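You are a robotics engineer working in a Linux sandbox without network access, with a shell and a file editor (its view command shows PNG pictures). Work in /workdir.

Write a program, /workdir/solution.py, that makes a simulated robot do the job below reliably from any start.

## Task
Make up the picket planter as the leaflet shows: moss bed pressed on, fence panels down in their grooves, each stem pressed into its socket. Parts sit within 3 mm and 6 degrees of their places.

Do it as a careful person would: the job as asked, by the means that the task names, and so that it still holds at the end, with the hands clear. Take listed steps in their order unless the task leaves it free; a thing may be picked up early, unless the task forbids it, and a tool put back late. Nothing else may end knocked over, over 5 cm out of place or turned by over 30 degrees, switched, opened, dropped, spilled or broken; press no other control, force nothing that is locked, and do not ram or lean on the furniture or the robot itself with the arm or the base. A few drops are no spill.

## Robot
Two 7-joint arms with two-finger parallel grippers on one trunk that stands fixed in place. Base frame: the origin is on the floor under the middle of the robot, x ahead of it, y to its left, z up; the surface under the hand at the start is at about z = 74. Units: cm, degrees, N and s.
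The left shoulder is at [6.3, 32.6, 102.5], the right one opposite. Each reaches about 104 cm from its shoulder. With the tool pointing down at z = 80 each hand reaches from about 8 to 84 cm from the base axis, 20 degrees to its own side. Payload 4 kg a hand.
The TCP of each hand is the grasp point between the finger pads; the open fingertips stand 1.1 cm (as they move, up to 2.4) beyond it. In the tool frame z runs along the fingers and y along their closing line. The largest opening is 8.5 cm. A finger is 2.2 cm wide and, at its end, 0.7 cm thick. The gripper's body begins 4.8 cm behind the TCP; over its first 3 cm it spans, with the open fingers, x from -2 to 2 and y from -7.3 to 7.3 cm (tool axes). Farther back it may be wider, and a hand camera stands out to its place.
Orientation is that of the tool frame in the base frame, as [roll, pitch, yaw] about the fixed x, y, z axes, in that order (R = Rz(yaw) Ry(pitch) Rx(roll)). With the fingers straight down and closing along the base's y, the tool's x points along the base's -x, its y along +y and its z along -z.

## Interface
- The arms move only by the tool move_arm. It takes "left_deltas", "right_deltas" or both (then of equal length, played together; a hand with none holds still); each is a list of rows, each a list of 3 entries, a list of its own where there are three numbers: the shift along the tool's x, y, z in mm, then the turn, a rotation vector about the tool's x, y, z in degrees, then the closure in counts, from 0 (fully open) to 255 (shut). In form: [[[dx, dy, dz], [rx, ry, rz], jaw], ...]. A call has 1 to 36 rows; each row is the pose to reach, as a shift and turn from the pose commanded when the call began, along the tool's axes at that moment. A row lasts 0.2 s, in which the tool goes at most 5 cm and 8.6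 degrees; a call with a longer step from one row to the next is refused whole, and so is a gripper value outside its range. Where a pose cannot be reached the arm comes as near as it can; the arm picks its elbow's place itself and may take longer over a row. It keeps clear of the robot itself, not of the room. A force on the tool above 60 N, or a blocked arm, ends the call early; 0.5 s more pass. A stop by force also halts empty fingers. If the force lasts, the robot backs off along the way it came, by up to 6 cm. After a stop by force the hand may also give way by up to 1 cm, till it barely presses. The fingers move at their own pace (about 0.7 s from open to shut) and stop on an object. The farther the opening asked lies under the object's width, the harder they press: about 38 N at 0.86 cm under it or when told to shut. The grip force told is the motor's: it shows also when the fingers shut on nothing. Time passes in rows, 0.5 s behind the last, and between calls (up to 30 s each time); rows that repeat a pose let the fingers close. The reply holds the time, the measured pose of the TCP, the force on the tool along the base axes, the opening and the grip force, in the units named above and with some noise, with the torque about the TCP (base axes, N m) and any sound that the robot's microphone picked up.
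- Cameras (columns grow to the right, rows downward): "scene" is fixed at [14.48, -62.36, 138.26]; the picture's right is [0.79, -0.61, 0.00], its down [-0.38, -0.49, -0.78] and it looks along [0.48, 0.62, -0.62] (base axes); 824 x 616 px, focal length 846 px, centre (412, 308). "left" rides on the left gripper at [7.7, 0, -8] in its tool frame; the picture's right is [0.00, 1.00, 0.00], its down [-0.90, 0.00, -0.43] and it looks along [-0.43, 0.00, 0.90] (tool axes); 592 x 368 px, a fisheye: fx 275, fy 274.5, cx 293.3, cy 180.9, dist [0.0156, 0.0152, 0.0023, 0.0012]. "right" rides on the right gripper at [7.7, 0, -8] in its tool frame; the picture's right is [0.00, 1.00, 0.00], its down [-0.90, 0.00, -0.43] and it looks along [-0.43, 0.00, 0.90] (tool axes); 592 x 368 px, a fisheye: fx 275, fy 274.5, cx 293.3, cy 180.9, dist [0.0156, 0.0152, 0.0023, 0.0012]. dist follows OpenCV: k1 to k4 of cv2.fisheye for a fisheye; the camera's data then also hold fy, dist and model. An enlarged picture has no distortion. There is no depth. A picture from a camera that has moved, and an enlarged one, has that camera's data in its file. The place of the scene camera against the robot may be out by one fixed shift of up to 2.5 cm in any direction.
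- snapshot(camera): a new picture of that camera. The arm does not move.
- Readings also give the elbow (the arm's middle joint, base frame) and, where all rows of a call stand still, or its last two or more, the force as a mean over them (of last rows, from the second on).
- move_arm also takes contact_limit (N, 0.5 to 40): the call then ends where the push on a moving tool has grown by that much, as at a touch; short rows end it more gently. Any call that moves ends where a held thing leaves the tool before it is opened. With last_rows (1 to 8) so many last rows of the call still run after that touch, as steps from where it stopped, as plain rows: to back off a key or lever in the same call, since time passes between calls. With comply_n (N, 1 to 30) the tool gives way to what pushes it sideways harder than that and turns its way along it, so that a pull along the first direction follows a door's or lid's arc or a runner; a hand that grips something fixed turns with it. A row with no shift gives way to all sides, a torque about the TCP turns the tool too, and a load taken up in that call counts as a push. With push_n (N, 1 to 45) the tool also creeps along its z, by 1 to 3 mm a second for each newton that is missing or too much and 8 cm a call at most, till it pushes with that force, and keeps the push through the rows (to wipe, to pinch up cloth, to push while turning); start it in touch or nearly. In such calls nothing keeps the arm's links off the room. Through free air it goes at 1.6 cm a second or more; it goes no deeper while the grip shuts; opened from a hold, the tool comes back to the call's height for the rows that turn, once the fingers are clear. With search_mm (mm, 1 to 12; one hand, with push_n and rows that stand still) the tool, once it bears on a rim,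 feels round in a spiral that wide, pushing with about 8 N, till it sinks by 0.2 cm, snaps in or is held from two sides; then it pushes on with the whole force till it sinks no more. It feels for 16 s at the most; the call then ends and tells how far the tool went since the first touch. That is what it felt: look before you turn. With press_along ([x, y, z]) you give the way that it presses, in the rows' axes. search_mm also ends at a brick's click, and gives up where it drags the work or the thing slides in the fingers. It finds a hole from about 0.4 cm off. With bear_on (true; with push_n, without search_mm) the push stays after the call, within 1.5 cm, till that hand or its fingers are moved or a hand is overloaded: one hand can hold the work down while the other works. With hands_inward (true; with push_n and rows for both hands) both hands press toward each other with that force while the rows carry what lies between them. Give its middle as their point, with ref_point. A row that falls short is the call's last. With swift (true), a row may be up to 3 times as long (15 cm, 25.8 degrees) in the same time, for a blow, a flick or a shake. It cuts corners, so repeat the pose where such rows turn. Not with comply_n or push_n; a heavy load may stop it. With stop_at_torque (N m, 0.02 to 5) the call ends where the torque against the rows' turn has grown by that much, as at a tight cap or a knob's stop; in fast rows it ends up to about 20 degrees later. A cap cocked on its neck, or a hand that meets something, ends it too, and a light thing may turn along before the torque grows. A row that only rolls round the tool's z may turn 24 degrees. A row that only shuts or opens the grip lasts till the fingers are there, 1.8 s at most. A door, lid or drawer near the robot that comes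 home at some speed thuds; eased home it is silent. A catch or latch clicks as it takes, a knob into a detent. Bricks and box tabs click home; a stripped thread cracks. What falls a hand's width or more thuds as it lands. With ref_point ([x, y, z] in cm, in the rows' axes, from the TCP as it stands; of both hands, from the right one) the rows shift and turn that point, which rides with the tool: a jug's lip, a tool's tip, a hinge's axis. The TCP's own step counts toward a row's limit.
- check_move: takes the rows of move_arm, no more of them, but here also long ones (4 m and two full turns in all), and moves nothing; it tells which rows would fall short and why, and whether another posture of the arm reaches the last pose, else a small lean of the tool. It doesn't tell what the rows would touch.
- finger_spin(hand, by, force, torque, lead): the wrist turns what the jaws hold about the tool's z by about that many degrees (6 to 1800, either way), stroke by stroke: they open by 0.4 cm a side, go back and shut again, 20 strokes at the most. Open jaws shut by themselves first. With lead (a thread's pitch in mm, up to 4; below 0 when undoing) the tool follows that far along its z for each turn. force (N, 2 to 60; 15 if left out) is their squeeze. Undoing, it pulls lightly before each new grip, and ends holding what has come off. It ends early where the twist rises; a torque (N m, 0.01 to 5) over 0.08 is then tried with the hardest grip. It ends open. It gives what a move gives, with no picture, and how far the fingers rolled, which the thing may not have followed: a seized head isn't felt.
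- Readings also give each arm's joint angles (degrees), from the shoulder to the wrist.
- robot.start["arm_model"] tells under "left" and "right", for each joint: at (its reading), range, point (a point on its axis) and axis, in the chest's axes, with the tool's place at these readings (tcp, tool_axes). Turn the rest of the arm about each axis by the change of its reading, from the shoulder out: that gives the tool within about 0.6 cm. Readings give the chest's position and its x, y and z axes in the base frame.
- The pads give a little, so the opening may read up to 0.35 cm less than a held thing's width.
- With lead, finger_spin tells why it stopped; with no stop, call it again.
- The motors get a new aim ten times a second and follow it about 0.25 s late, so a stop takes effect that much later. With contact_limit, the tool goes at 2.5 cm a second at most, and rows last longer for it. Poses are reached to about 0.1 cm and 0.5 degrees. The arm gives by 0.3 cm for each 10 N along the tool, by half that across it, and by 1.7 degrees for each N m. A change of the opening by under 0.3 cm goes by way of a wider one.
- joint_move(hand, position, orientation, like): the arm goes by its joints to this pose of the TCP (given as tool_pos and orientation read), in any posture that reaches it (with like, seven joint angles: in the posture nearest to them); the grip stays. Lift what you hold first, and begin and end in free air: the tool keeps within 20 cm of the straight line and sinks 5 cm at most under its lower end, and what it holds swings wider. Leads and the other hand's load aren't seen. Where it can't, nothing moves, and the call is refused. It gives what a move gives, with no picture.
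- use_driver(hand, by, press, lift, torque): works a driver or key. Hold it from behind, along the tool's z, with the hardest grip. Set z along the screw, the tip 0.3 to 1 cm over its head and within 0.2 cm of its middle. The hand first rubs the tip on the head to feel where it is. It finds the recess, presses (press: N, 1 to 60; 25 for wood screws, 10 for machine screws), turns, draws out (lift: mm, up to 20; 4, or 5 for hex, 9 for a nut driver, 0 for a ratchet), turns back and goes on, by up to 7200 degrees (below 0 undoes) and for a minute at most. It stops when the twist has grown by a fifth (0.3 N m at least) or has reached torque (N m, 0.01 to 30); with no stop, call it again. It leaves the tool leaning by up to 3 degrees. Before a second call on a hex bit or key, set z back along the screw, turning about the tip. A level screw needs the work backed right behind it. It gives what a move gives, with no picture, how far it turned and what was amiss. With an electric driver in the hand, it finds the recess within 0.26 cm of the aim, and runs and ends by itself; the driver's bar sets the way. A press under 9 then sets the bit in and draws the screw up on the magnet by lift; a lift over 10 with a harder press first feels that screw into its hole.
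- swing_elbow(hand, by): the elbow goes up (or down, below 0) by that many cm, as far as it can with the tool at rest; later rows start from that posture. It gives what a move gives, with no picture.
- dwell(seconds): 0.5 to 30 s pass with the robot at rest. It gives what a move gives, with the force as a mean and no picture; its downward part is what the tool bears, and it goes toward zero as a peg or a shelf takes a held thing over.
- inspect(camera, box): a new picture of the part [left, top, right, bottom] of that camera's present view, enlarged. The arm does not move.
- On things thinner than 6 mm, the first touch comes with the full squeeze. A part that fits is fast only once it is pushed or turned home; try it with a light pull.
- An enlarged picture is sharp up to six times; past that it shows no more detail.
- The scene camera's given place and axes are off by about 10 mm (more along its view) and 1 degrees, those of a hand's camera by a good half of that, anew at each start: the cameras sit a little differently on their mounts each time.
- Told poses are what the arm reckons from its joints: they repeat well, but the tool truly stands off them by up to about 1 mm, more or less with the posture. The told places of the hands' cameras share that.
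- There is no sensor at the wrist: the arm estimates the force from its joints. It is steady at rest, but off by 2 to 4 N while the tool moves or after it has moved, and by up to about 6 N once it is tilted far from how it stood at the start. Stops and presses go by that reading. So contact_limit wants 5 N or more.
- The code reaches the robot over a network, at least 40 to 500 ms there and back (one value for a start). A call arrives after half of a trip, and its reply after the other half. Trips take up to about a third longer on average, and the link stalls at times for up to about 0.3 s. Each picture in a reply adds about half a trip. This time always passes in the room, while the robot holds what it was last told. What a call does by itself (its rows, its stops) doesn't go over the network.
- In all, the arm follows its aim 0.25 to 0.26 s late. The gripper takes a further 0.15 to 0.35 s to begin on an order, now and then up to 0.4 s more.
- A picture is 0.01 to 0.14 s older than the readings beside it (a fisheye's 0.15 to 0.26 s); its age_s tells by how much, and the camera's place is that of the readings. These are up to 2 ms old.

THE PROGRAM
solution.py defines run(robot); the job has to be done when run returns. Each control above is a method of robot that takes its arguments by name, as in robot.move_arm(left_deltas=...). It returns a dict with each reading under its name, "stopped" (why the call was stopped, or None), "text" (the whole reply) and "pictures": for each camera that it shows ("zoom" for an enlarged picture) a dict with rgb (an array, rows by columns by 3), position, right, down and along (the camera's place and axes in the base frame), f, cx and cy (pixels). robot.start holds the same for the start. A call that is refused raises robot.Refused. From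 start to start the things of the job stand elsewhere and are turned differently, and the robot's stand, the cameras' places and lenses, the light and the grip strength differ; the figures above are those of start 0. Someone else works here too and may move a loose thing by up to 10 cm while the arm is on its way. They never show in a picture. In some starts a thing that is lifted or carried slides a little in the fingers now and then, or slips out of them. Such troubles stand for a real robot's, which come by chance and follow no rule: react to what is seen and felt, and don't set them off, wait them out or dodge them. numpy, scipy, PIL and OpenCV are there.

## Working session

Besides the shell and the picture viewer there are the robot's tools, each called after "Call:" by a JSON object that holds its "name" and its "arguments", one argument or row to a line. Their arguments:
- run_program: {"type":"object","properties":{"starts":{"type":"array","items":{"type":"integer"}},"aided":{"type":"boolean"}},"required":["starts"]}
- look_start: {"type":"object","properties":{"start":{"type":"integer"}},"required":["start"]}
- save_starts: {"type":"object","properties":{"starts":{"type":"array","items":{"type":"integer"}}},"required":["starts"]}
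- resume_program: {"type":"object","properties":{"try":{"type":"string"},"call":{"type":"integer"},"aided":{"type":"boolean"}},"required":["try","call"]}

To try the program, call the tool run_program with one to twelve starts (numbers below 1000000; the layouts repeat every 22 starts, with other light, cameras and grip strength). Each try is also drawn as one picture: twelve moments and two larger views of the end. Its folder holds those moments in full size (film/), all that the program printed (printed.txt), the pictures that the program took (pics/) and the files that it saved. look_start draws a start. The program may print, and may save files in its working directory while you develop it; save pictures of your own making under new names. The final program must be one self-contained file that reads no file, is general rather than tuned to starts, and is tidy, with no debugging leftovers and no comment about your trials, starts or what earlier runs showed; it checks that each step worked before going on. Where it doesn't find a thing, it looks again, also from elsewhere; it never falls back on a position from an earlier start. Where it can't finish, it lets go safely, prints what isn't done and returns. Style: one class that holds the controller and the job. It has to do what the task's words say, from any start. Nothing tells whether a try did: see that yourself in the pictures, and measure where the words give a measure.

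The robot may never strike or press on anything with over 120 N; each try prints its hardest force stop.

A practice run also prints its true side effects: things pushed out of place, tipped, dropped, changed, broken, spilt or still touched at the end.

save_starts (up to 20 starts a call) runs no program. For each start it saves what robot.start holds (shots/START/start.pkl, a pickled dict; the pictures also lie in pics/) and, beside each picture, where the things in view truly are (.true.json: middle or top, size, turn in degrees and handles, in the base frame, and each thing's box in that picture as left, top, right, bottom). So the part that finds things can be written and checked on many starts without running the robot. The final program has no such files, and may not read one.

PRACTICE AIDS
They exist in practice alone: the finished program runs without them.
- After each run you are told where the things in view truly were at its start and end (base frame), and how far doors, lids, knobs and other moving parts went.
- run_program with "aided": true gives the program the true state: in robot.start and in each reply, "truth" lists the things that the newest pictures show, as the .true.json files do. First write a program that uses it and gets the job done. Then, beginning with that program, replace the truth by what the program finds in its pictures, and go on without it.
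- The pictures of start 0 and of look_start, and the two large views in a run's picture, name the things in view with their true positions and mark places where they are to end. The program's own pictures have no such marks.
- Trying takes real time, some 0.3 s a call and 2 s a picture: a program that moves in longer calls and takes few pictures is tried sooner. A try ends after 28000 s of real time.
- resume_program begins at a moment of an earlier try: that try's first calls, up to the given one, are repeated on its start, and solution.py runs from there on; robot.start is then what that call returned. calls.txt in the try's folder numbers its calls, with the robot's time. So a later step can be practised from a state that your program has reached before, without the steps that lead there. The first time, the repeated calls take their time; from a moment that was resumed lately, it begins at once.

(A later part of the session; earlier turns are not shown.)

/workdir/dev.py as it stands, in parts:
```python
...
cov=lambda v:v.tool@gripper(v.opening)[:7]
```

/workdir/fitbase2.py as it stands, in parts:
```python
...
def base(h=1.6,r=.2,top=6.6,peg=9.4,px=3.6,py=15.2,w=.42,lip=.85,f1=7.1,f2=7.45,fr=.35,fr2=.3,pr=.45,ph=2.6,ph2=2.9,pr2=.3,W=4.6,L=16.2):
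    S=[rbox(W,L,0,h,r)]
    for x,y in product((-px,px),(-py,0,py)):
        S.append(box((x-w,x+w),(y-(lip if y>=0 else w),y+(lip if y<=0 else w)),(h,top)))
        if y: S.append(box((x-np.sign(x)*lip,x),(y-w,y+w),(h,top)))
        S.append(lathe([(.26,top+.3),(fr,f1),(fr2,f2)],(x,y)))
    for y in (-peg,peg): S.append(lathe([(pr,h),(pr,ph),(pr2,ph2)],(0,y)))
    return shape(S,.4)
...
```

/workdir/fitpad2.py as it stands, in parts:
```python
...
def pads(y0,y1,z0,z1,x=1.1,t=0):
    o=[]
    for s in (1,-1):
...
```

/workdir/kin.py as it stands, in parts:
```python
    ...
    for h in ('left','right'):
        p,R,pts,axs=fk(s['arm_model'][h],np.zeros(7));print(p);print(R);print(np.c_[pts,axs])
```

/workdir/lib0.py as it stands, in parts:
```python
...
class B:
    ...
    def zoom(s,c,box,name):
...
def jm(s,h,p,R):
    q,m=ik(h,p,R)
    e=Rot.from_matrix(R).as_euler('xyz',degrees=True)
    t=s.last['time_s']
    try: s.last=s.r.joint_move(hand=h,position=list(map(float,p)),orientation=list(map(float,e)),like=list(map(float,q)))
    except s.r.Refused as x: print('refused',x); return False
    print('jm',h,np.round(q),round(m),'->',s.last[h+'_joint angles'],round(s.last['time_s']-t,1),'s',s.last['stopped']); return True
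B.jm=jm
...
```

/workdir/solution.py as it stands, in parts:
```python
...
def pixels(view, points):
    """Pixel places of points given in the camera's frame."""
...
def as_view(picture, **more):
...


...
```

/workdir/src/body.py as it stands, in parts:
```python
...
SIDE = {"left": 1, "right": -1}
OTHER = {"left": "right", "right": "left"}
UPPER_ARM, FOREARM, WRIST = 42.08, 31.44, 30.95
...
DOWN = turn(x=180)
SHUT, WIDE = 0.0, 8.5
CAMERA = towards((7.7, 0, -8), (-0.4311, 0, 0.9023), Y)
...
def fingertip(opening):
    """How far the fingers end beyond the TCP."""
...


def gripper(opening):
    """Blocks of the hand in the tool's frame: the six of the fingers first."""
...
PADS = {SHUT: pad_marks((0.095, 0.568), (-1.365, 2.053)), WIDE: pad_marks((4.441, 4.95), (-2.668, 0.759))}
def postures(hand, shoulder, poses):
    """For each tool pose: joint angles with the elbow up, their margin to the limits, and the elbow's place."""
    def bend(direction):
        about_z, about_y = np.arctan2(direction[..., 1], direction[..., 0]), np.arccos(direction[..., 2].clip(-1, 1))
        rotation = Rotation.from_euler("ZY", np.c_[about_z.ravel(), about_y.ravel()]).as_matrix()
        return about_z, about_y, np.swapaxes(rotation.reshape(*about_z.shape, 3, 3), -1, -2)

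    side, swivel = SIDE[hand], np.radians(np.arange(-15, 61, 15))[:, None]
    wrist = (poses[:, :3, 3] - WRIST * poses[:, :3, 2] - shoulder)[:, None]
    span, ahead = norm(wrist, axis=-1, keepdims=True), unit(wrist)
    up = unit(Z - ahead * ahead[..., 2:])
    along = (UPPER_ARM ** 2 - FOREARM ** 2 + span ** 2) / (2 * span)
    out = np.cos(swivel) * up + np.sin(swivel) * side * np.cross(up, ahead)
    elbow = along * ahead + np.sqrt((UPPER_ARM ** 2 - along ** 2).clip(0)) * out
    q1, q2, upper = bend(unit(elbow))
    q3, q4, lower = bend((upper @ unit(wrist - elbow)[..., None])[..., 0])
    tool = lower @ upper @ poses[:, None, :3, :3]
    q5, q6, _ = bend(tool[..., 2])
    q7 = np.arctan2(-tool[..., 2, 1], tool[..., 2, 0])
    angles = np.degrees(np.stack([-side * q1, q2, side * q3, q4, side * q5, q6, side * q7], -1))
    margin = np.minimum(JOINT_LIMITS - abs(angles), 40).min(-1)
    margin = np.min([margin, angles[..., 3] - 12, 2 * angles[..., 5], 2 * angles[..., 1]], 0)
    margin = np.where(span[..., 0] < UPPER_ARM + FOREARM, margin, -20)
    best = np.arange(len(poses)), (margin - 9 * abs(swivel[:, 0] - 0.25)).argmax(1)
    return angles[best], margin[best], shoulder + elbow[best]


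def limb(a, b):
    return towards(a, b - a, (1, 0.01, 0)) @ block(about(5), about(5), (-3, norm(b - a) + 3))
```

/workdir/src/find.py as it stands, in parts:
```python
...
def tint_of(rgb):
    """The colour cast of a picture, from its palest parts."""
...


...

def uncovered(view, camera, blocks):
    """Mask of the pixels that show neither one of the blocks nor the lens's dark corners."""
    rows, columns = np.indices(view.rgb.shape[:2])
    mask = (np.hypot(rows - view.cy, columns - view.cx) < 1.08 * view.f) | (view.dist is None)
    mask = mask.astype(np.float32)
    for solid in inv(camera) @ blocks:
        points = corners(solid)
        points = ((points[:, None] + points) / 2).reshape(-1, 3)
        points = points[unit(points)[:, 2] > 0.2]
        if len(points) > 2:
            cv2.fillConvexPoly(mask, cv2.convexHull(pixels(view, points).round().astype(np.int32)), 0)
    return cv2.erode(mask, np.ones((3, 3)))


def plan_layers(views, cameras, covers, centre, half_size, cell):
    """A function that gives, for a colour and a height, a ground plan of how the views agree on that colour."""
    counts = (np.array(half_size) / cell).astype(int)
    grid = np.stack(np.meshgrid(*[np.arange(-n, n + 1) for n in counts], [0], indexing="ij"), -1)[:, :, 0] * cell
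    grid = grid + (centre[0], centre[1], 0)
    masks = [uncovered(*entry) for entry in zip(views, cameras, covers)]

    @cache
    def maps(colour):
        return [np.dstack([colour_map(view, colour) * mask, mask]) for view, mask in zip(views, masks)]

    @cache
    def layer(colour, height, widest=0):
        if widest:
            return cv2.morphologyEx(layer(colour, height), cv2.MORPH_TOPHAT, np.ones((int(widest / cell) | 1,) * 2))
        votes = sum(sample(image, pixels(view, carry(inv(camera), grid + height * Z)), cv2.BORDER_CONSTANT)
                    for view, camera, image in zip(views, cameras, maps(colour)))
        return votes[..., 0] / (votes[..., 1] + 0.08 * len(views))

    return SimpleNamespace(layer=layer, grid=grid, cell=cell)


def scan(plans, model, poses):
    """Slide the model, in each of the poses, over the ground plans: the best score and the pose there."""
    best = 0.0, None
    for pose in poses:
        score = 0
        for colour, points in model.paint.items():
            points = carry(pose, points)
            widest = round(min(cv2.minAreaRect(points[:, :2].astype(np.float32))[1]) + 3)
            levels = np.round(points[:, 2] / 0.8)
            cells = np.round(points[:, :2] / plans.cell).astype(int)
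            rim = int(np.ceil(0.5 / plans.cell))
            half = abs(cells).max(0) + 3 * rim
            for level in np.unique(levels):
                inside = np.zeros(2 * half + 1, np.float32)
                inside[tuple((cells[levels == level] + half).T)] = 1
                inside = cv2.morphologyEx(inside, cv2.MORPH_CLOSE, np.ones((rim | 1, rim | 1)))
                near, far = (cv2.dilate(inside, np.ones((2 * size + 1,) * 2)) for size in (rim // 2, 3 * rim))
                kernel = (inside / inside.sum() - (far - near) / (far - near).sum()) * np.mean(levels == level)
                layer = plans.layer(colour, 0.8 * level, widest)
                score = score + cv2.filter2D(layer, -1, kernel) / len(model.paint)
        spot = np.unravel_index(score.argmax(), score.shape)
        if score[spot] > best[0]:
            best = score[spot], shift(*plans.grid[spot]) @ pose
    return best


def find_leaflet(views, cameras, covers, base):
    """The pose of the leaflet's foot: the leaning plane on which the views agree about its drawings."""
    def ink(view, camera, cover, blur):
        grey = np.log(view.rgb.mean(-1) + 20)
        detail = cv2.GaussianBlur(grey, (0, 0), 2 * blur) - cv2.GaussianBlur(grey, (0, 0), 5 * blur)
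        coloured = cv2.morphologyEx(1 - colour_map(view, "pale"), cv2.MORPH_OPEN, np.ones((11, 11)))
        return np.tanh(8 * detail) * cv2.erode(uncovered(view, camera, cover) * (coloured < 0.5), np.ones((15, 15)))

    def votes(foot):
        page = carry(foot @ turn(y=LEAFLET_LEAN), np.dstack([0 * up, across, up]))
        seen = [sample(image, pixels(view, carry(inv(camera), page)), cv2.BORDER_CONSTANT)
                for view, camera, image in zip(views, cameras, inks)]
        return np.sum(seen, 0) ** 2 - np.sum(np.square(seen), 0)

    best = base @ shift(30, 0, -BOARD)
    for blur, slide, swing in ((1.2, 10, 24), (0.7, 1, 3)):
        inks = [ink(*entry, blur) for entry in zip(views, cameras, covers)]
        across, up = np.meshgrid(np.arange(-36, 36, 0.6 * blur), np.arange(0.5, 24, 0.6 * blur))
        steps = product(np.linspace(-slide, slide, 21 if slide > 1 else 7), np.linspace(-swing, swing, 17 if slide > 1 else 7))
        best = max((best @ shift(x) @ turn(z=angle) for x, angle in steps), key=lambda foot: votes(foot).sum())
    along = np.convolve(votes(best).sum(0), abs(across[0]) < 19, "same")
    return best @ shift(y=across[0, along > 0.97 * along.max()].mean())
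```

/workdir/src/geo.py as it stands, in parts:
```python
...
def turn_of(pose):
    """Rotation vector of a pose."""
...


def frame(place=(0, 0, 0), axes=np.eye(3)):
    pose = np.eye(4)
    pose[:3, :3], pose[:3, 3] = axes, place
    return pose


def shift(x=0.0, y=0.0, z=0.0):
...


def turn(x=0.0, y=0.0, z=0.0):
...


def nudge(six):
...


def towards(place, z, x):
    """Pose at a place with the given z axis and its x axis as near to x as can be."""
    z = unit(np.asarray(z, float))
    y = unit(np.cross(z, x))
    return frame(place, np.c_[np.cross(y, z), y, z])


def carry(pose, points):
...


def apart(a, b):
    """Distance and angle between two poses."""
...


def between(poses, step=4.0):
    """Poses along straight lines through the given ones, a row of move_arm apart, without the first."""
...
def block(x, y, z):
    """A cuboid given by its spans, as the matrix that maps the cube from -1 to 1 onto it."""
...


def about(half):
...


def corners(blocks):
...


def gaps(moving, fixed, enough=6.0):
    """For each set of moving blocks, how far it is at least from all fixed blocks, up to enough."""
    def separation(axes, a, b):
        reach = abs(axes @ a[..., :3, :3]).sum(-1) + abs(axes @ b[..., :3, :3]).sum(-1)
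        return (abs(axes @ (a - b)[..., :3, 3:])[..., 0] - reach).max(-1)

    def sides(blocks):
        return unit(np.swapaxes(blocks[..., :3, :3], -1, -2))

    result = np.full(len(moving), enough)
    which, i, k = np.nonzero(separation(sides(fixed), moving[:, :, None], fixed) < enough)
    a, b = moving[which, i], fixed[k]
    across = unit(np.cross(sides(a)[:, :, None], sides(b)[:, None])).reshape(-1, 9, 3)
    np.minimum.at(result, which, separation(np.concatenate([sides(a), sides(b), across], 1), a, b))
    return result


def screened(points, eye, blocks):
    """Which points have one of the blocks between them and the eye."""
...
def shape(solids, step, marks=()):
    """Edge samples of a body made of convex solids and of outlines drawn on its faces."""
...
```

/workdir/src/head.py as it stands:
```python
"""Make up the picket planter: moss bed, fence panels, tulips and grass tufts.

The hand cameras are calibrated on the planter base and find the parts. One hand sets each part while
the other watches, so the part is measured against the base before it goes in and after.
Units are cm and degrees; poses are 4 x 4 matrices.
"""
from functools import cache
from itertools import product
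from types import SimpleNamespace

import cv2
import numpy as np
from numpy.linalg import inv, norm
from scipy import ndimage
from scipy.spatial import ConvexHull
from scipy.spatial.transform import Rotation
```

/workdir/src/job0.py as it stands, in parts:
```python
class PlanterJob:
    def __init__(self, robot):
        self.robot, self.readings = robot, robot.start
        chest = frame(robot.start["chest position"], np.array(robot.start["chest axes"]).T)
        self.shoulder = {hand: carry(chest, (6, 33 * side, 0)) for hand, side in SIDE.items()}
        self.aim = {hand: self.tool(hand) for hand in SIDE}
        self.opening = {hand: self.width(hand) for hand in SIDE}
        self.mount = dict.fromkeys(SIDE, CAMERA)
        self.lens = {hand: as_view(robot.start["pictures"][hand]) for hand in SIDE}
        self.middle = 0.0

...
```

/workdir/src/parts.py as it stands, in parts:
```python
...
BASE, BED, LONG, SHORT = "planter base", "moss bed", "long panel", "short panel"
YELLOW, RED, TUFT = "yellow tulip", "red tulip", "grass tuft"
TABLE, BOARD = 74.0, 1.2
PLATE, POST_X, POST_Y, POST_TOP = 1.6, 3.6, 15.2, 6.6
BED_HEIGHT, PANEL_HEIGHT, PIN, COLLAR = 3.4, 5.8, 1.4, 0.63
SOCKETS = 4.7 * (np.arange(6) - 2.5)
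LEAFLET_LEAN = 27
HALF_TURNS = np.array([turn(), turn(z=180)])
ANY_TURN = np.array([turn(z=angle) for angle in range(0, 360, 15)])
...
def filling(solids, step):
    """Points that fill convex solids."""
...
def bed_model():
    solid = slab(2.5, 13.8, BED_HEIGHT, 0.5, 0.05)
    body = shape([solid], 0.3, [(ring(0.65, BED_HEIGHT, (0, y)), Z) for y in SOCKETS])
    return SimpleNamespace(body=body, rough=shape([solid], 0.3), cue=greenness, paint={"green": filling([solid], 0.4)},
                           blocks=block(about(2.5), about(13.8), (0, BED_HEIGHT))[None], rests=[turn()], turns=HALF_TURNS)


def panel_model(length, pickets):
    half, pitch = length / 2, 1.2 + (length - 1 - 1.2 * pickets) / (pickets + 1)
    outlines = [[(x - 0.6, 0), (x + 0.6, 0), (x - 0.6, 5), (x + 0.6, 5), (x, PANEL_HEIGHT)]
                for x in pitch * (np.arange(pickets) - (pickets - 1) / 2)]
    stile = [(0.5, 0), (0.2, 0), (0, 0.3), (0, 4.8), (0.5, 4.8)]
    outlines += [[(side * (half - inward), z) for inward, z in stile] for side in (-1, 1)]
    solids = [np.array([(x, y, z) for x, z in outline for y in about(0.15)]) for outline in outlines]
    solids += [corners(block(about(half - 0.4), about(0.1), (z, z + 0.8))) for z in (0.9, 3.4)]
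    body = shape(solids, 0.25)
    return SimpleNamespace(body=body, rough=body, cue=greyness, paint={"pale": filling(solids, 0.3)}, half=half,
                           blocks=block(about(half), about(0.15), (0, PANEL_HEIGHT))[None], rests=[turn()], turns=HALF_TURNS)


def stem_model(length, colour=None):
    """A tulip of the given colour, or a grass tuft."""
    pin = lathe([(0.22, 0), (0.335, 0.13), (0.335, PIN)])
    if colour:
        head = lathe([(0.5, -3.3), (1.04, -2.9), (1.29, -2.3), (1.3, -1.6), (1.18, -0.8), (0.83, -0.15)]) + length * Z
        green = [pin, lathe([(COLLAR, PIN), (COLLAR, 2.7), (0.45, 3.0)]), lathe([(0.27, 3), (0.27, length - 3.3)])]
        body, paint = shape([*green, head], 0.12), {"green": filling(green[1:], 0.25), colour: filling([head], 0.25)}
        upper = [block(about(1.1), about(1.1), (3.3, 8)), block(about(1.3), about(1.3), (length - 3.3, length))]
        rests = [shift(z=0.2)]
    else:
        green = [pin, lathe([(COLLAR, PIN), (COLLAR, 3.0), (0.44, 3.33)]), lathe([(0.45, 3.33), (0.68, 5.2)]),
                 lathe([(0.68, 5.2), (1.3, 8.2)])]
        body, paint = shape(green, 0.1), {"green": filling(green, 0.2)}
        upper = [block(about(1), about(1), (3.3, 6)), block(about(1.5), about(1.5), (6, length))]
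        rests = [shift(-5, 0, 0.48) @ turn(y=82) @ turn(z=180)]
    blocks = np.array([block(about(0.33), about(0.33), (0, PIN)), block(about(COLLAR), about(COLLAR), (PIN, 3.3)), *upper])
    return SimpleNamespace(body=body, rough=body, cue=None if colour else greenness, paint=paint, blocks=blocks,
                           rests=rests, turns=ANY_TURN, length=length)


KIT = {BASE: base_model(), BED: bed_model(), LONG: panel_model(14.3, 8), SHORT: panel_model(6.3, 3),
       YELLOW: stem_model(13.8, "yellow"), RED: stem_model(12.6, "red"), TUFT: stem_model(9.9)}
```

```bash
cd /workdir && ls src && ls runs/010_start3/pics | wc -l && cat runs/010_start3/pics/011_zoom.json && echo && python -c "
from PIL import Image;import glob
print([Image.open(f).size for f in sorted(glob.glob('runs/010_start3/pics/*zoom.png'))])" && cat runs/010_start3/log.txt | head -30 && wc -l runs/010_start3/calls.txt && cat lib1.py | head -50
```

```text
body.py
find.py
geo.py
head.py
job0.py
parts.py
parts_old.py
pic.py
vis.py
vis_old.py
54
{"position": [56.48, -13.58, 105.4], "right": [-0.9847, -0.1746, 0.0022], "down": [-0.157, 0.8902, 0.4276], "along": [-0.0767, 0.4207, -0.9039], "f": 528.8, "cx": 302.6, "cy": 419.3, "age_s": 0.257}
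[(592, 592), (592, 592), (592, 592), (592, 592), (592, 592), (592, 592), (592, 592), (592, 592), (592, 592), (592, 592), (592, 592), (592, 592), (592, 592), (592, 592)]
l find [-6, 6, -15, -2, 8, 3, -6] [0.18 0.32]
l cal0 True [-12, 12, -51, -2, 41, 11, -16] [0.23 0.14]
l cal1 True [-11, 8, -39, -2, 32, 7, -13] [0.31 0.46]
l cal2 True [-8, 5, -25, -1, 19, 3, -8] [0.32 0.59]
l cal3 True [-14, 8, -27, -2, 18, 12, -10] [0.3  0.34]
l cal4 True [-20, 20, -50, -2, 49, 8, -36] [0.23 0.37]
l sv0 True [-10, 7, -35, -2, 25, 5, -11] [0.22 0.33]
l sv1 True [-8, 5, -14, -1, 8, 5, -5] [0.22 0.5 ]
l sv2 True [20, -17, 40, -1, -31, -15, 28] [0.14 0.46]
l sv3 True [-10, 5, -21, -2, 12, 3, -8] [0.11 0.25]
l park [19, -11, 34, -1, -13, -4, 17] [0.04 0.22]
r find [-6, 7, -15, -2, 8, 3, -6] [0.16 0.16]
r cal0 True [-8, 5, -17, -1, 11, 3, -8] [0.13 0.36]
r cal1 True [-15, 11, -35, -1, 24, 8, -17] [0.16 0.22]
r cal2 True [-19, 19, -52, -1, 38, 16, -26] [0.16 0.24]
r cal3 True [-10, 8, -17, -1, 12, 7, -9] [0.09 0.17]
r cal4 True [-21, 23, -53, -1, 46, 6, -38] [0.12 0.32]
r sv0 True [-16, 13, -43, -1, 26, 8, -18] [0.12 0.22]
r sv1 True [5, -5, 13, -2, -7, -7, 8] [0.08 0.29]
r sv2 True [8, 15, -7, -2, 25, 12, -20] [0.13 0.27]
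r sv3 True [-17, 16, -50, -2, 31, 11, -21] [0.06 0.22]
r park [-17, 23, -47, -2, 28, 13, -28] [0.04 0.28]
58 runs/010_start3/calls.txt
import pickle
from PIL import Image
def Rz(a): return turn([0,0,a])
def Ry(a): return turn([0,a,0])
def Rx(a): return turn([a,0,0])
UP=np.diag([1.,-1,-1])
inv=np.linalg.inv
def rz(a):
    c,s=np.cos(a),np.sin(a);o=np.zeros_like(c);return np.moveaxis(np.array([[c,-s,o],[s,c,o],[o,o,o+1]]),(0,1),(-2,-1))
def ry(a):
    c,s=np.cos(a),np.sin(a);o=np.zeros_like(c);return np.moveaxis(np.array([[c,o,s],[o,o+1,o],[-s,o,c]]),(0,1),(-2,-1))
def ik(h,p,R):
    side=1 if h=='left' else -1
    S=np.array([6,33*side,102.48]); W=np.array(p)-30.95*R[:,2]; d=np.linalg.norm(W-S); a,b=42.08,31.44
    if d>a+b-.3 or d<23: return None,-1
    n=(W-S)/d; up=np.array([0,0,1.])-n*n[2]; up/=np.linalg.norm(up); out=np.cross(up,n)*side
    sw=np.radians(np.arange(-20,61,5.)); k=(a*a+d*d-b*b)/(2*d)
    E=S+k*n+np.sqrt(a*a-k*k)*(np.cos(sw)[:,None]*up+np.sin(sw)[:,None]*out)
    u=(E-S)/a; f=(W-E)/b
    t1=np.arctan2(u[:,1],u[:,0]);t2=np.arccos(u[:,2]);A=rz(t1)@ry(t2)
    g=np.einsum('nji,nj->ni',A,f);t3=np.arctan2(g[:,1],g[:,0]);t4=np.arccos(g[:,2]);A=A@rz(t3)@ry(t4)
    M=A.transpose(0,2,1)@R@np.diag([-1.,-1,1])
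    t5=np.arctan2(M[:,1,2],M[:,0,2]);t6=np.arccos(M[:,2,2]);t7=np.arctan2(M[:,2,1],-M[:,2,0])
    q=np.degrees(np.c_[-t1*side,t2,t3*side,t4,t5*side,t6,t7*side])
    m=np.minimum(np.array([175,126,175,145,175,117,175])-abs(q),40).min(1)
    i=np.argmax(m-.15*abs(np.degrees(sw)-15)); return q[i],m[i]
CAM=frame([7.7,0,-8],np.array([[0,1,0],[-.9023,0,-.4311],[-.4311,0,.9023]]).T)
def jw(w): return int(np.clip((8.55-w)/.0335,0,255))
class B:
    def __init__(s,robot):
        s.r=robot; s.last=robot.start; s.jaw={h:jw(robot.start[h+'_gripper_width']) if robot.start[h+'_finger_force']<5 else 255 for h in('left','right')}; s.cmd={h:s.pose(h) for h in s.jaw}; s.log=open('log.txt','w')
    def pose(s,h): return frame(s.last[h+'_tool_pos'],Rotation.from_euler('xyz',s.last[h+'_orientation'],degrees=True).as_matrix())
    def go(s,h,p=None,R=None,jaw=None,v=4.,w=8.,hold=1,**kw):
        T=s.cmd[h]; p=T[:3,3] if p is None else np.array(p,float); R=T[:3,:3] if R is None else R
        if jaw is not None: s.jaw[h]=jaw
        D=inv(T)@frame(p,R); d=D[:3,3]; rv=turn_of(D[:3,:3])
        n=int(min(36-hold,max(1,np.ceil(max(np.linalg.norm(d)/v,np.linalg.norm(rv)/w)))))
        rows=[[list(map(float,d*10*k/n)),list(map(float,rv*k/n)),int(s.jaw[h])] for k in list(range(1,n+1))+[n]*hold]
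        s.last=s.r.move_arm(**{h+'_deltas':rows},**kw)
        s.cmd[h]=frame(p,R)
        if s.last['stopped'] or kw or np.linalg.norm(s.pose(h)[:3,3]-p)>.3: s.cmd[h]=s.pose(h)
        ex=[l for l in s.last['text'].split('\n') if not l.startswith(('left_','right_','chest','time_s','truth')) and 'joints allow' not in l]
        if ex: print('   ',ex)
    def jm(s,h,p,R):
        q,m=ik(h,p,R); e=Rotation.from_matrix(R).as_euler('xyz',degrees=True)
        s.last=s.r.joint_move(hand=h,position=list(map(float,p)),orientation=list(map(float,e)),like=list(map(float,q))); s.cmd[h]=frame(p,R)
    def show(s,h,tag=''):
        l=s.last; print(tag,l[h+'_tool_pos'],l[h+'_orientation'],'F',l[h+'_contact_force'],'T',l[h+'_torque'],'w',l[h+'_gripper_width'],l[h+'_finger_force'])
    def truth(s,name,near=None):
        t=s.last.get('truth');t=t['things'] if isinstance(t,dict) else t
```

```bash
cd /workdir && mkdir -p old && mv src/vis*.py src/parts_old.py src/job0.py ex*.py cal1.py cmp.py fit*.py kin.py lib0.py rect.py tab.py old/ 2>/dev/null
python - <<'E'
import re
def sub(f,a,b):
    s=open(f).read(); assert a in s,(f,a); open(f,'w').write(s.replace(a,b))
sub('src/head.py','from scipy.spatial import ConvexHull','from scipy.sparse.csgraph import dijkstra\nfrom scipy.spatial import ConvexHull')
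sub('src/body.py','np.arange(-15, 61, 15)','np.arange(-10, 66, 15)')
sub('src/body.py','abs(swivel[:, 0] - 0.25)','abs(swivel[:, 0] - 0.6)')
sub('src/body.py','''def limb(a, b):
    return towards(a, b - a, (1, 0.01, 0)) @ block(about(5), about(5), (-3, norm(b - a) + 3))
''','''def limb(a, b):
    return towards(a, b - a, (1, 0.01, 0)) @ block(about(5), about(5), (-3, norm(b - a) + 3))


def pinch(tip, tilt, width, opening, cost, heading=0, firm=True):
    """A grip: the tool's pose in the part's frame, with the fingers' ends at tip and leaning about their closing line."""
    tool = turn(z=heading) @ shift(*tip) @ turn(y=tilt) @ DOWN @ shift(z=-fingertip(width))
    return SimpleNamespace(tool=tool, width=width, opening=opening, cost=cost, firm=firm)
''')
sub('src/geo.py','''def frame(place''','''def sin(degrees):
    return np.sin(np.radians(degrees))


def cos(degrees):
    return np.cos(np.radians(degrees))


def frame(place''')
sub('src/geo.py','''def towards(place''','''def nudge_about(point, six):
    return shift(*point) @ nudge(six) @ shift(*-point)


def towards(place''')
sub('src/geo.py','''def gaps(moving''','''def grown(blocks, margin):
    sizes = norm(blocks[:, :3, :3], axis=1)
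    return blocks * np.c_[1 + margin / sizes, np.ones(len(blocks))][:, None]


def gaps(moving''')
sub('src/geo.py','enough=6.0','enough=2.5')
# kit
sub('src/parts.py','''    return SimpleNamespace(body=body, rough=shape([solid], 0.3), cue=greenness, paint={"green": filling([solid], 0.4)},
                           blocks=block(about(2.5), about(13.8), (0, BED_HEIGHT))[None], rests=[turn()], turns=HALF_TURNS)''',
'''    grips = [pinch((x, 0, 1 + 1.1 * abs(sin(tilt))), tilt, 5, 6.4, abs(tilt) / 3 + 3 * abs(x) - 10, 90)
             for x in (-6, -3.6, 3.6, 6) for tilt in (-25, 0, 25)]
    return SimpleNamespace(body=body, rough=shape([solid], 0.3), cue=greenness, paint={"green": filling([solid], 0.4)},
                           blocks=block(about(2.5), about(13.8), (0, BED_HEIGHT))[None], rests=[turn()], turns=HALF_TURNS,
                           grips=grips, hover=6.8, entry=1.8, snaps=True)''')
sub('src/parts.py','''    return SimpleNamespace(body=body, rough=body, cue=greyness, paint={"pale": filling(solids, 0.3)}, half=half,
                           blocks=block(about(half), about(0.15), (0, PANEL_HEIGHT))[None], rests=[turn()], turns=HALF_TURNS)''',
'''    grips = [pinch((0, 0, 3.7 + 1.1 * abs(sin(tilt))), tilt, 0.32, 1.8, abs(tilt) / 2) for tilt in (-30, -15, 0, 15, 30)]
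    return SimpleNamespace(body=body, rough=body, cue=greyness, paint={"pale": filling(solids, 0.3)},
                           blocks=block(about(half), about(0.15), (0, PANEL_HEIGHT))[None], rests=[turn()], turns=HALF_TURNS,
                           grips=grips, hover=6.9, entry=5.3, snaps=False)''')
sub('src/parts.py','''        rests = [shift(z=0.2)]
''','''        rests = [shift(z=0.2), shift(-length / 2, 0, 0.55) @ turn(y=86) @ turn(z=180)]
        grips = [pinch((-1.1 * sin(tilt), 0, length - 1.9 - 1.1 * cos(tilt)), tilt, 2.52, 4.2, abs(tilt) / 3)
                 for tilt in (-30, -15, 0, 15, 30, 45, 60, 90)]
''')
sub('src/parts.py','''turn(y=82) @ turn(z=180)]
''','''turn(y=82) @ turn(z=180)]
        grips = [pinch((np.sign(tilt) * (1.1 * cos(tilt) - depth), 0, 1.52 + 1.1 * abs(sin(tilt))), tilt, 1.27, 3.0,
                       abs(abs(tilt) - 43) / 4 + 30 * (0.8 - depth))
                 for tilt in (-90, -55, 35, 45, 55, 70, 90, 115) for depth in (0.75, 0.45)]
        grips += [pinch((-1, 0, 6.5), tilt, 2.6, 4.8, 25, firm=False) for tilt in (60, 90, 120)]
''')
sub('src/parts.py','rests=rests, turns=ANY_TURN, length=length)','rests=rests, turns=ANY_TURN, grips=grips, hover=3.0, entry=1.7, snaps=True)')
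sub('src/parts.py','''TUFT: stem_model(9.9)}
''','''TUFT: stem_model(9.9)}
SEATS = {BED: [shift(z=PLATE)],
         LONG: [shift(x, y, PLATE) @ turn(z=90) for x in (POST_X, -POST_X) for y in about(POST_Y / 2)],
         SHORT: [shift(0, y, PLATE) for y in about(POST_Y)],
         **{kind: [shift(0, y, PLATE + BED_HEIGHT - PIN) for y in about(SOCKETS[socket])]
            for kind, socket in ((YELLOW, 3), (TUFT, 4), (RED, 5))}}
BOARD_TOP = block(about(16), about(44), (-BOARD, 0))
''')
# searching with views that carry their camera and covers
sub('src/find.py','''def uncovered(view, camera, blocks):
    """Mask of the pixels that show neither one of the blocks nor the lens's dark corners."""''','''def uncovered(view, blocks=()):
    """Mask of the pixels that show neither the hand, nor one of the blocks, nor the lens's dark corners."""''')
sub('src/find.py','for solid in inv(camera) @ blocks:','for solid in inv(view.camera) @ np.array([*view.fingers, *blocks]):')
sub('src/find.py','def plan_layers(views, cameras, covers, centre, half_size, cell):','def plan_layers(views, centre, half_size, cell, hidden=()):')
sub('src/find.py','masks = [uncovered(*entry) for entry in zip(views, cameras, covers)]','masks = [uncovered(view, hidden) for view in views]')
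sub('src/find.py','''carry(inv(camera), grid + height * Z)), cv2.BORDER_CONSTANT)
                    for view, camera, image in zip(views, cameras, maps(colour)))''','''carry(inv(view.camera), grid + height * Z)), cv2.BORDER_CONSTANT)
                    for view, image in zip(views, maps(colour)))''')
sub('src/find.py','def find_leaflet(views, cameras, covers, base):','def find_leaflet(views, base):')
sub('src/find.py','def ink(view, camera, cover, blur):','def ink(view, blur):')
sub('src/find.py','uncovered(view, camera, cover) *','uncovered(view) *')
sub('src/find.py','''carry(inv(camera), page)), cv2.BORDER_CONSTANT)
                for view, camera, image in zip(views, cameras, inks)]''','''carry(inv(view.camera), page)), cv2.BORDER_CONSTANT)
                for view, image in zip(views, inks)]''')
sub('src/find.py','inks = [ink(*entry, blur) for entry in zip(views, cameras, covers)]','inks = [ink(view, blur) for view in views]')
sub('src/find.py','def scan(plans, model, poses):\n    """Slide the model,','def scan(plans, paint, poses):\n    """Slide a thing\'s coloured points,')
sub('src/find.py','model.paint','paint')
E
cat > src/job.py <<'E'
# ---------------------------------------------------------------- the job

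BACK = 7.0
CLEAR = 1.5
TRIES = 8
SURVEY = [(-2, 12, 15), (-4, 12, 40), (-4, 36, 40), (-2, 36, 15), (-2, 24, 22)]
SIGHT_LINES = np.array([(cos(up) * cos(way), cos(up) * sin(way), sin(up))
                        for up in (30, 43, 56, 69) for way in range(0, 360, 15)])


class PlanterJob:
    """Controls both arms and does the job. A step that does not work out raises RuntimeError and is tried anew."""

    def __init__(self, robot):
        self.robot, self.readings = robot, robot.start
        chest = frame(robot.start["chest position"], np.array(robot.start["chest axes"]).T)
        self.shoulder = {hand: carry(chest, (6, 33 * side, 0)) for hand, side in SIDE.items()}
        self.fisheye = {hand: as_view(robot.start["pictures"][hand]) for hand in SIDE}
        self.mount = dict.fromkeys(SIDE, CAMERA)
        self.tint = dict.fromkeys(SIDE)
        self.opening = dict.fromkeys(SIDE, WIDE)
        self.held = dict.fromkeys(SIDE)
        self.heard = ""
        self.base = self.board = None
        self.ground = [block((15, 130), about(100), (0, TABLE + 29))]
        self.fixtures = []
        self.things = []

    # ------------------------------------------------------------ what is where

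    def tool(self, hand):
        axes = Rotation.from_euler("xyz", self.readings[hand + "_orientation"], degrees=True).as_matrix()
        return frame(self.readings[hand + "_tool_pos"], axes)

    def width(self, hand):
        return self.readings[hand + "_gripper_width"]

    def load(self, hand):
        """Blocks of the hand and of what it holds, in the tool's frame."""
        thing = self.held[hand]
        return np.array([*gripper(self.width(hand)), *(thing.in_hand @ thing.model.blocks if thing else ())])

    def arm(self, hand):
        tool, elbow = self.tool(hand), np.array(self.readings[hand + "_elbow"])
        return np.array([*tool @ self.load(hand), limb(elbow, carry(tool, -WRIST * Z)), limb(self.shoulder[hand], elbow)])

    def standing(self, but=None):
        """Blocks of the things that are not in a hand."""
        return [solid for thing in self.things if thing is not but and thing.in_hand is None
                for solid in thing.pose @ thing.model.blocks]

    def obstacles(self, hand=None, but=None):
        other_arm = grown(self.arm(OTHER[hand]), 1.5) if hand else ()
        return np.array([*self.ground, *self.fixtures, *self.standing(but), *other_arm])

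    def placed(self, kind=None):
        return [thing for thing in self.things if thing.seat is not None and kind in (None, thing.kind)]

    def open_seats(self, kind):
        return [seat for seat in SEATS[kind] if all(apart(seat, thing.seat)[0] > 1 for thing in self.placed(kind))]

    # ------------------------------------------------------------ moving

    def take_readings(self, reply):
        self.readings = reply
        self.heard += " ".join(line for line in reply["text"].splitlines() if line.startswith("heard"))
        for hand, thing in self.held.items():
            if thing:
                thing.pose = self.tool(hand) @ thing.in_hand
                if self.width(hand) < 0.45 * thing.grip.width:
                    self.held[hand], thing.in_hand = None, None
                    raise RuntimeError(f"the {thing.kind} slipped out of the fingers")

    def command(self, hand, steps, **options):
        jaw = 255 if self.opening[hand] == SHUT else int(np.clip((8.55 - self.opening[hand]) / 0.0335, 0, 255))
        rows = [[(10 * step[:3, 3]).tolist(), turn_of(step).tolist(), jaw] for step in steps]
        self.take_readings(self.robot.move_arm(**{hand + "_deltas": rows}, **options))

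    def move(self, hand, *stops, step=4.0, **options):
        """Go in straight lines through the poses. False where the arm was stopped or fell short."""
        while len(stops):
            path = between([self.tool(hand), *stops], step)
            path, stops = path[:21], path[21:]
            self.command(hand, inv(self.tool(hand)) @ [*path, path[-1]], **options)
            distance, angle = apart(path[-1], self.tool(hand))
            if self.readings["stopped"] or distance > 1.5 or angle > 5:
                return False
        return True

    def set_fingers(self, hand, opening):
        self.opening[hand] = opening
        self.command(hand, [np.eye(4)] * 4)

    def swing(self, hand, goal):
        """Go by the joints into the elbow-up posture that the ways are planned for."""
        like = postures(hand, self.shoulder[hand], goal[None])[0][0]
        orientation = Rotation.from_matrix(goal[:3, :3]).as_euler("xyz", degrees=True)
        self.take_readings(self.robot.joint_move(hand=hand, position=goal[:3, 3].tolist(),
                                                 orientation=orientation.tolist(), like=like.tolist()))

    def room_for(self, hand, poses, load, obstacles):
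        """For each tool pose: the joint angles, their margin to the limits and the gap round the load and forearm."""
        angles, margin, elbows = postures(hand, self.shoulder[hand], poses)
        forearms = np.array([limb(elbow, carry(pose, -WRIST * Z)) for elbow, pose in zip(elbows, poses)])
        return angles, margin, gaps(np.concatenate([poses[:, None] @ load, forearms[:, None]], 1), obstacles)

    def way_to(self, hand, goal):
        """The stops of the shortest free way to a tool pose, or None."""
        load, obstacles, ends = self.load(hand), self.obstacles(hand), [self.tool(hand), goal]
        stops = [shift(z=rise) @ end for rise in (0, 5, 12, 22) for end in ends]
        lifts = len(stops)
        stops += [shift(40, SIDE[hand] * y, 112) @ turn(z=yaw) @ DOWN for y in (0, 35) for yaw in (-90, 0, 90)]
        _, margins, room = self.room_for(hand, np.array(stops), load, obstacles)

        @cache
        def passable(a, b):
            angles, margin, gap = self.room_for(hand, np.array([stops[a], *between([stops[a], stops[b]], 2)]), load, obstacles)
            upright = a < 2 and b < lifts and b % 2 == a
            return (gap.min() > (min(CLEAR, 0.6 * room[a] - 0.05) if upright else CLEAR)
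                    and margin.min() > min(4, margins[0] - 2) and abs(np.diff(angles, axis=0)).max() < 90)

        cost = np.array([[6 + np.dot(apart(a, b), (1, 0.2)) for a in stops] for b in stops])
        while True:
            previous, chain = dijkstra(cost, indices=0, return_predecessors=True)[1], [1]
            if previous[1] < 0:
                return None
            while chain[0]:
                chain.insert(0, previous[chain[0]])
            barred = next((edge for edge in zip(chain, chain[1:]) if not passable(*sorted(edge))), None)
            if not barred:
                return [stops[k] for k in chain[1:]]
            cost[barred] = np.inf

    def route(self, hand, *goals):
        """Go to the first of the tool poses to which there is a free way."""
        stops = next(filter(None, (self.way_to(hand, goal) for goal in goals)), None)
        if not stops:
            raise RuntimeError(f"the {hand} hand has no free way")
        if not self.move(hand, *stops):
            raise RuntimeError(f"the {hand} hand did not get through")

    def parking(self, hand):
        return shift(36, (self.base.pose[1, 3] if self.base else 0) + 42 * SIDE[hand], 110) @ DOWN

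    def park(self, hand):
        if apart(self.tool(hand), self.parking(hand))[0] > 2:
            self.route(hand, self.parking(hand))

    # ------------------------------------------------------------ looking

    def look(self, hand, points=None):
        """A picture from the hand's camera, enlarged round the points if there are any."""
        tool = self.tool(hand)
        if points is None:
            picture = self.robot.snapshot(camera=hand)["pictures"][hand]
            self.tint[hand] = tint_of(picture["rgb"].astype(float))
        else:
            size = np.array(self.fisheye[hand].rgb.shape[1::-1])
            uv = pixels(self.fisheye[hand], carry(inv(tool @ self.mount[hand]), points)).clip(0, size)
            middle, half = (uv.min(0) + uv.max(0)) / 2, np.maximum(np.ptp(uv, axis=0) / 2 + 12, 45)
            window = np.r_[(middle - half).clip(0, size - 40), (middle + half).clip(40, size)]
            picture = self.robot.inspect(camera=hand, box=[int(v) for v in window])["pictures"]["zoom"]
        lens = inv(tool @ CAMERA) @ towards(picture["position"], picture["along"], picture["right"])
        return as_view(picture, hand=hand, lens=lens, camera=tool @ self.mount[hand] @ lens, tint=self.tint[hand],
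                       fingers=tool @ gripper(self.width(hand))[:7])

    def aim_camera(self, hand, points, sides, but=None, keep_out=()):
        """Bring the camera to where it sees the points freely, from near one of the given sides."""
        middle, distance = points.mean(0), max(22, 1.2 * norm(np.ptp(points, axis=0)))
        obstacles = np.array([*self.obstacles(hand, but), *keep_out])
        poses, merit = [], []
        for line, farther in product(SIGHT_LINES, (0, 7)):
            eye = middle + (distance + farther) * line
            worth = 40 * (np.array(sides) @ line).max() - 40 * screened(points, eye, obstacles).mean() - farther / 2
            poses += [towards(eye, -line, Z) @ turn(z=roll) @ turn(x=-14) @ inv(CAMERA) for roll in range(0, 360, 45)]
            merit += [worth] * 8
        poses = np.array(poses)
        margin = postures(hand, self.shoulder[hand], poses)[1]
        merit = merit + np.minimum(margin, 25) / 2 - norm(turn_of(inv(self.tool(hand)) @ poses), axis=1) / 25
        order = [k for k in np.argsort(-merit) if margin[k] > 10][:250]
        room = self.room_for(hand, poses[order], self.load(hand), np.array([*self.obstacles(hand), *keep_out]))[2]
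        self.route(hand, *poses[order][room > 2][:8])

    def covers(self, view, thing):
        """The blocks that may hide the thing in a view, in the camera's frame."""
        hands = [solid for hand in SIDE for solid in self.tool(hand) @ gripper(self.width(hand)) if hand != view.hand]
        others = [solid for other in self.things if other is not thing for solid in other.pose @ other.model.blocks]
        return inv(view.camera) @ np.array([*view.fingers, *hands, *others])

    def calibrate(self, hand):
        """Find how the camera sits on the hand from where it sees the finger pads."""
        sights = []
        for opening in (SHUT, WIDE):
            self.set_fingers(hand, opening)
            self.set_fingers(hand, opening)
            view = self.look(hand, carry(self.tool(hand), PADS[opening].points))
            sights.append((view, PADS[opening], lambda p, lens=view.lens: inv(CAMERA @ nudge(p) @ lens), None, np.zeros((0, 4, 4))))
        for start in sorted(product(np.linspace(-1, 1, 6), np.linspace(-0.8, 0.8, 5), (-1, 0, 1)), key=norm):
            found, _ = fit(sights, [*start, 0, 0, 0], [0.3, 0.3, 0.5, 0.1, 0.1, 0.1], (0.4, 0.3, 0.2))
            found, shares = fit(sights, found, [0.3] * 6, (0.2, 0.1, 0.06))
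            if shares.mean() > 0.92:
                self.mount[hand] = CAMERA @ nudge(found)
                return True
        return False

    def fit_thing(self, thing, views, guesses, spread):
        """Fit the thing's pose to the views, from each of the guesses: the best pose and how well it agrees."""
        model, middle = thing.model, middle_of(thing)
        covers = [self.covers(view, thing) for view in views]
        results = []
        for pose in guesses:
            for body, cue, reaches in ((model.rough, model.cue, (1.2, 0.7, 0.4, 0.25)), (model.body, None, (0.15, 0.08))):
                sights = [(view, body, lambda p, view=view: inv(view.camera) @ nudge_about(middle, p) @ pose, cue, cover)
                          for view, cover in zip(views, covers)]
                found, shares = fit(sights, np.zeros(6), spread, reaches)
                pose = nudge_about(middle, found) @ pose
            results.append((pose, np.nan_to_num(shares)))
        return max(results, key=lambda result: result[1].sum())

    def locate(self, thing):
        """Look at a thing from two sides and find its pose."""
        middle, points = middle_of(thing), corners(thing.pose @ thing.model.blocks)
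        hand = min(SIDE, key=lambda hand: norm(self.shoulder[hand] - middle))
        across = np.r_[np.linalg.eigh(np.cov(points[:, :2].T))[1][:, 0], 0]
        along = np.cross(Z, across)
        self.park(OTHER[hand])
        views = []
        for side in sorted((across, -across), key=lambda side: side @ (middle - self.tool(hand)[:3, 3])):
            self.aim_camera(hand, points, [cos(55) * side + sin(55) * Z], thing)
            views.append(self.look(hand, corners(grown(thing.pose @ thing.model.blocks, 1.5))))
        guesses = [shift(*slide * along) @ thing.pose for slide in (0, -1.4, 1.4)]
        if thing.pose[2, 2] < 0.7:
            guesses = [nudge_about(middle, (0, 0, 0, 0, 0, yaw)) @ pose for pose in guesses for yaw in (0, -14, 14, 166, 180, 194)]
        pose, shares = self.fit_thing(thing, views, guesses, [1, 1, 0.5, 4, 4, 6])
        if shares.min() < 0.3:
            raise RuntimeError(f"the {thing.kind} is not where it was seen")
        thing.pose = pose

    def find_base(self):
        stances = [shift(z=TABLE + BOARD) @ turn(z=yaw) for yaw in range(-90, 90, 5)]
        for x, y in ((42, 20), (32, 26), (52, 23)):
            views = []
            for hand, side in SIDE.items():
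                self.route(hand, shift(x, side * y, 112) @ turn(y=-28) @ DOWN)
                views.append(self.look(hand))
            score, pose = scan(plan_layers(views, (52, 0), (40, 45), 0.6), KIT[BASE].paint, stances)
            if score > 0.3:
                self.base = new_thing(BASE, pose)
                return
        raise RuntimeError("the planter base was not found")

    def survey(self, offset=(0, 0)):
        """Wide pictures from all over the work."""
        views, over = [], shift(*self.base.pose[:2, 3] + offset, TABLE + 36)
        for hand, side in SIDE.items():
            self.park(OTHER[hand])
            if self.opening[hand] != WIDE:
                self.park(hand)
                self.set_fingers(hand, WIDE)
            for x, y, tilt in SURVEY:
                self.route(hand, *(shift(x - back, side * y) @ over @ turn(y=-tilt) @ DOWN for back in (0, 6, 12)))
                views.append(self.look(hand))
        return views

    def find_room(self, views):
        """Find the base, the board and the leaflet; the arms stay over the table."""
        centre, level = self.base.pose[:2, 3], shift(z=TABLE + BOARD)
        plans = plan_layers(views, centre, (40, 70), 0.5)
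        self.base.pose = scan(plans, KIT[BASE].paint, [level @ turn(z=yaw) for yaw in range(-90, 90, 2)])[1]
        self.things = [self.base]
        wood = {"wood": filling([corners(block(about(16), about(44), (-0.1, 0)))], 0.4)}
        self.board = scan(plans, wood, [shift(*-self.base.pose[:2, 3]) @ self.base.pose])[1]
        self.ground = [block((0, 150), about(150), (0, TABLE)), self.board @ BOARD_TOP]
        self.fixtures = [find_leaflet(views, self.base.pose) @ turn(y=LEAFLET_LEAN) @ block((-0.5, 5), about(25), (0, 31))]
        self.fixtures += [shift(*self.board[:2, 3]) @ block(about(80), (70 * side, 90 * side), (0, 200)) for side in (-1, 1)]

    def find_parts(self, views):
        """Find the loose parts, the surest of each kind first; what is found hides nothing else."""
        self.things = [self.base, *self.placed()]
        for kind in (BED, RED, YELLOW, TUFT, LONG, SHORT):
            model = KIT[kind]
            for _ in self.open_seats(kind):
                hidden = [self.fixtures[0], *grown(np.array(self.standing()), 0.2)]
                plans = plan_layers(views, self.board[:2, 3] + (3, 0), (30, 62), 0.4, hidden)
                for rest in model.rests:
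                    upright = rest[2, 2] > 0.7
                    yaws = range(0, 360, 10) if not upright else [0] if model.turns is ANY_TURN else range(0, 180, 5)
                    levels = [TABLE + BOARD] if upright else [TABLE + BOARD, TABLE]
                    score, pose = scan(plans, model.paint, [shift(z=z) @ turn(z=yaw) @ rest for z in levels for yaw in yaws])
                    if score > (0.15 if kind in (LONG, SHORT) else 0.27):
                        self.things.append(new_thing(kind, pose))
                        break

    def find_holders(self, views):
        """The rack lies under the panels; a holder spans two tulips and its dark empty hole."""
        plans = plan_layers(views, self.board[:2, 3], (20, 48), 0.2)
        dark = cv2.dilate(plans.layer("dark", TABLE + BOARD + 1.6), np.ones((5, 5)))
        tulips = [thing.pose[:3, 3] for thing in self.things if thing.kind in (RED, YELLOW)]
        for a, b in product(tulips, repeat=2):
            holes = [dark.flat[norm(plans.grid[..., :2] - end[:2], axis=-1).argmin()] for end in (2 * a - b, 2 * b - a)]
            if 1 < norm(a - b) < 8 and holes[0] >= holes[1]:
                self.fixtures.append(towards(a, Z, a - b) @ block(about(8.6), about(1.3), (-0.2, 1.4)))
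        self.fixtures += [thing.pose @ block(about(1.8), about(2), (0, 1.7)) for thing in self.things if thing.kind in (LONG, SHORT)]

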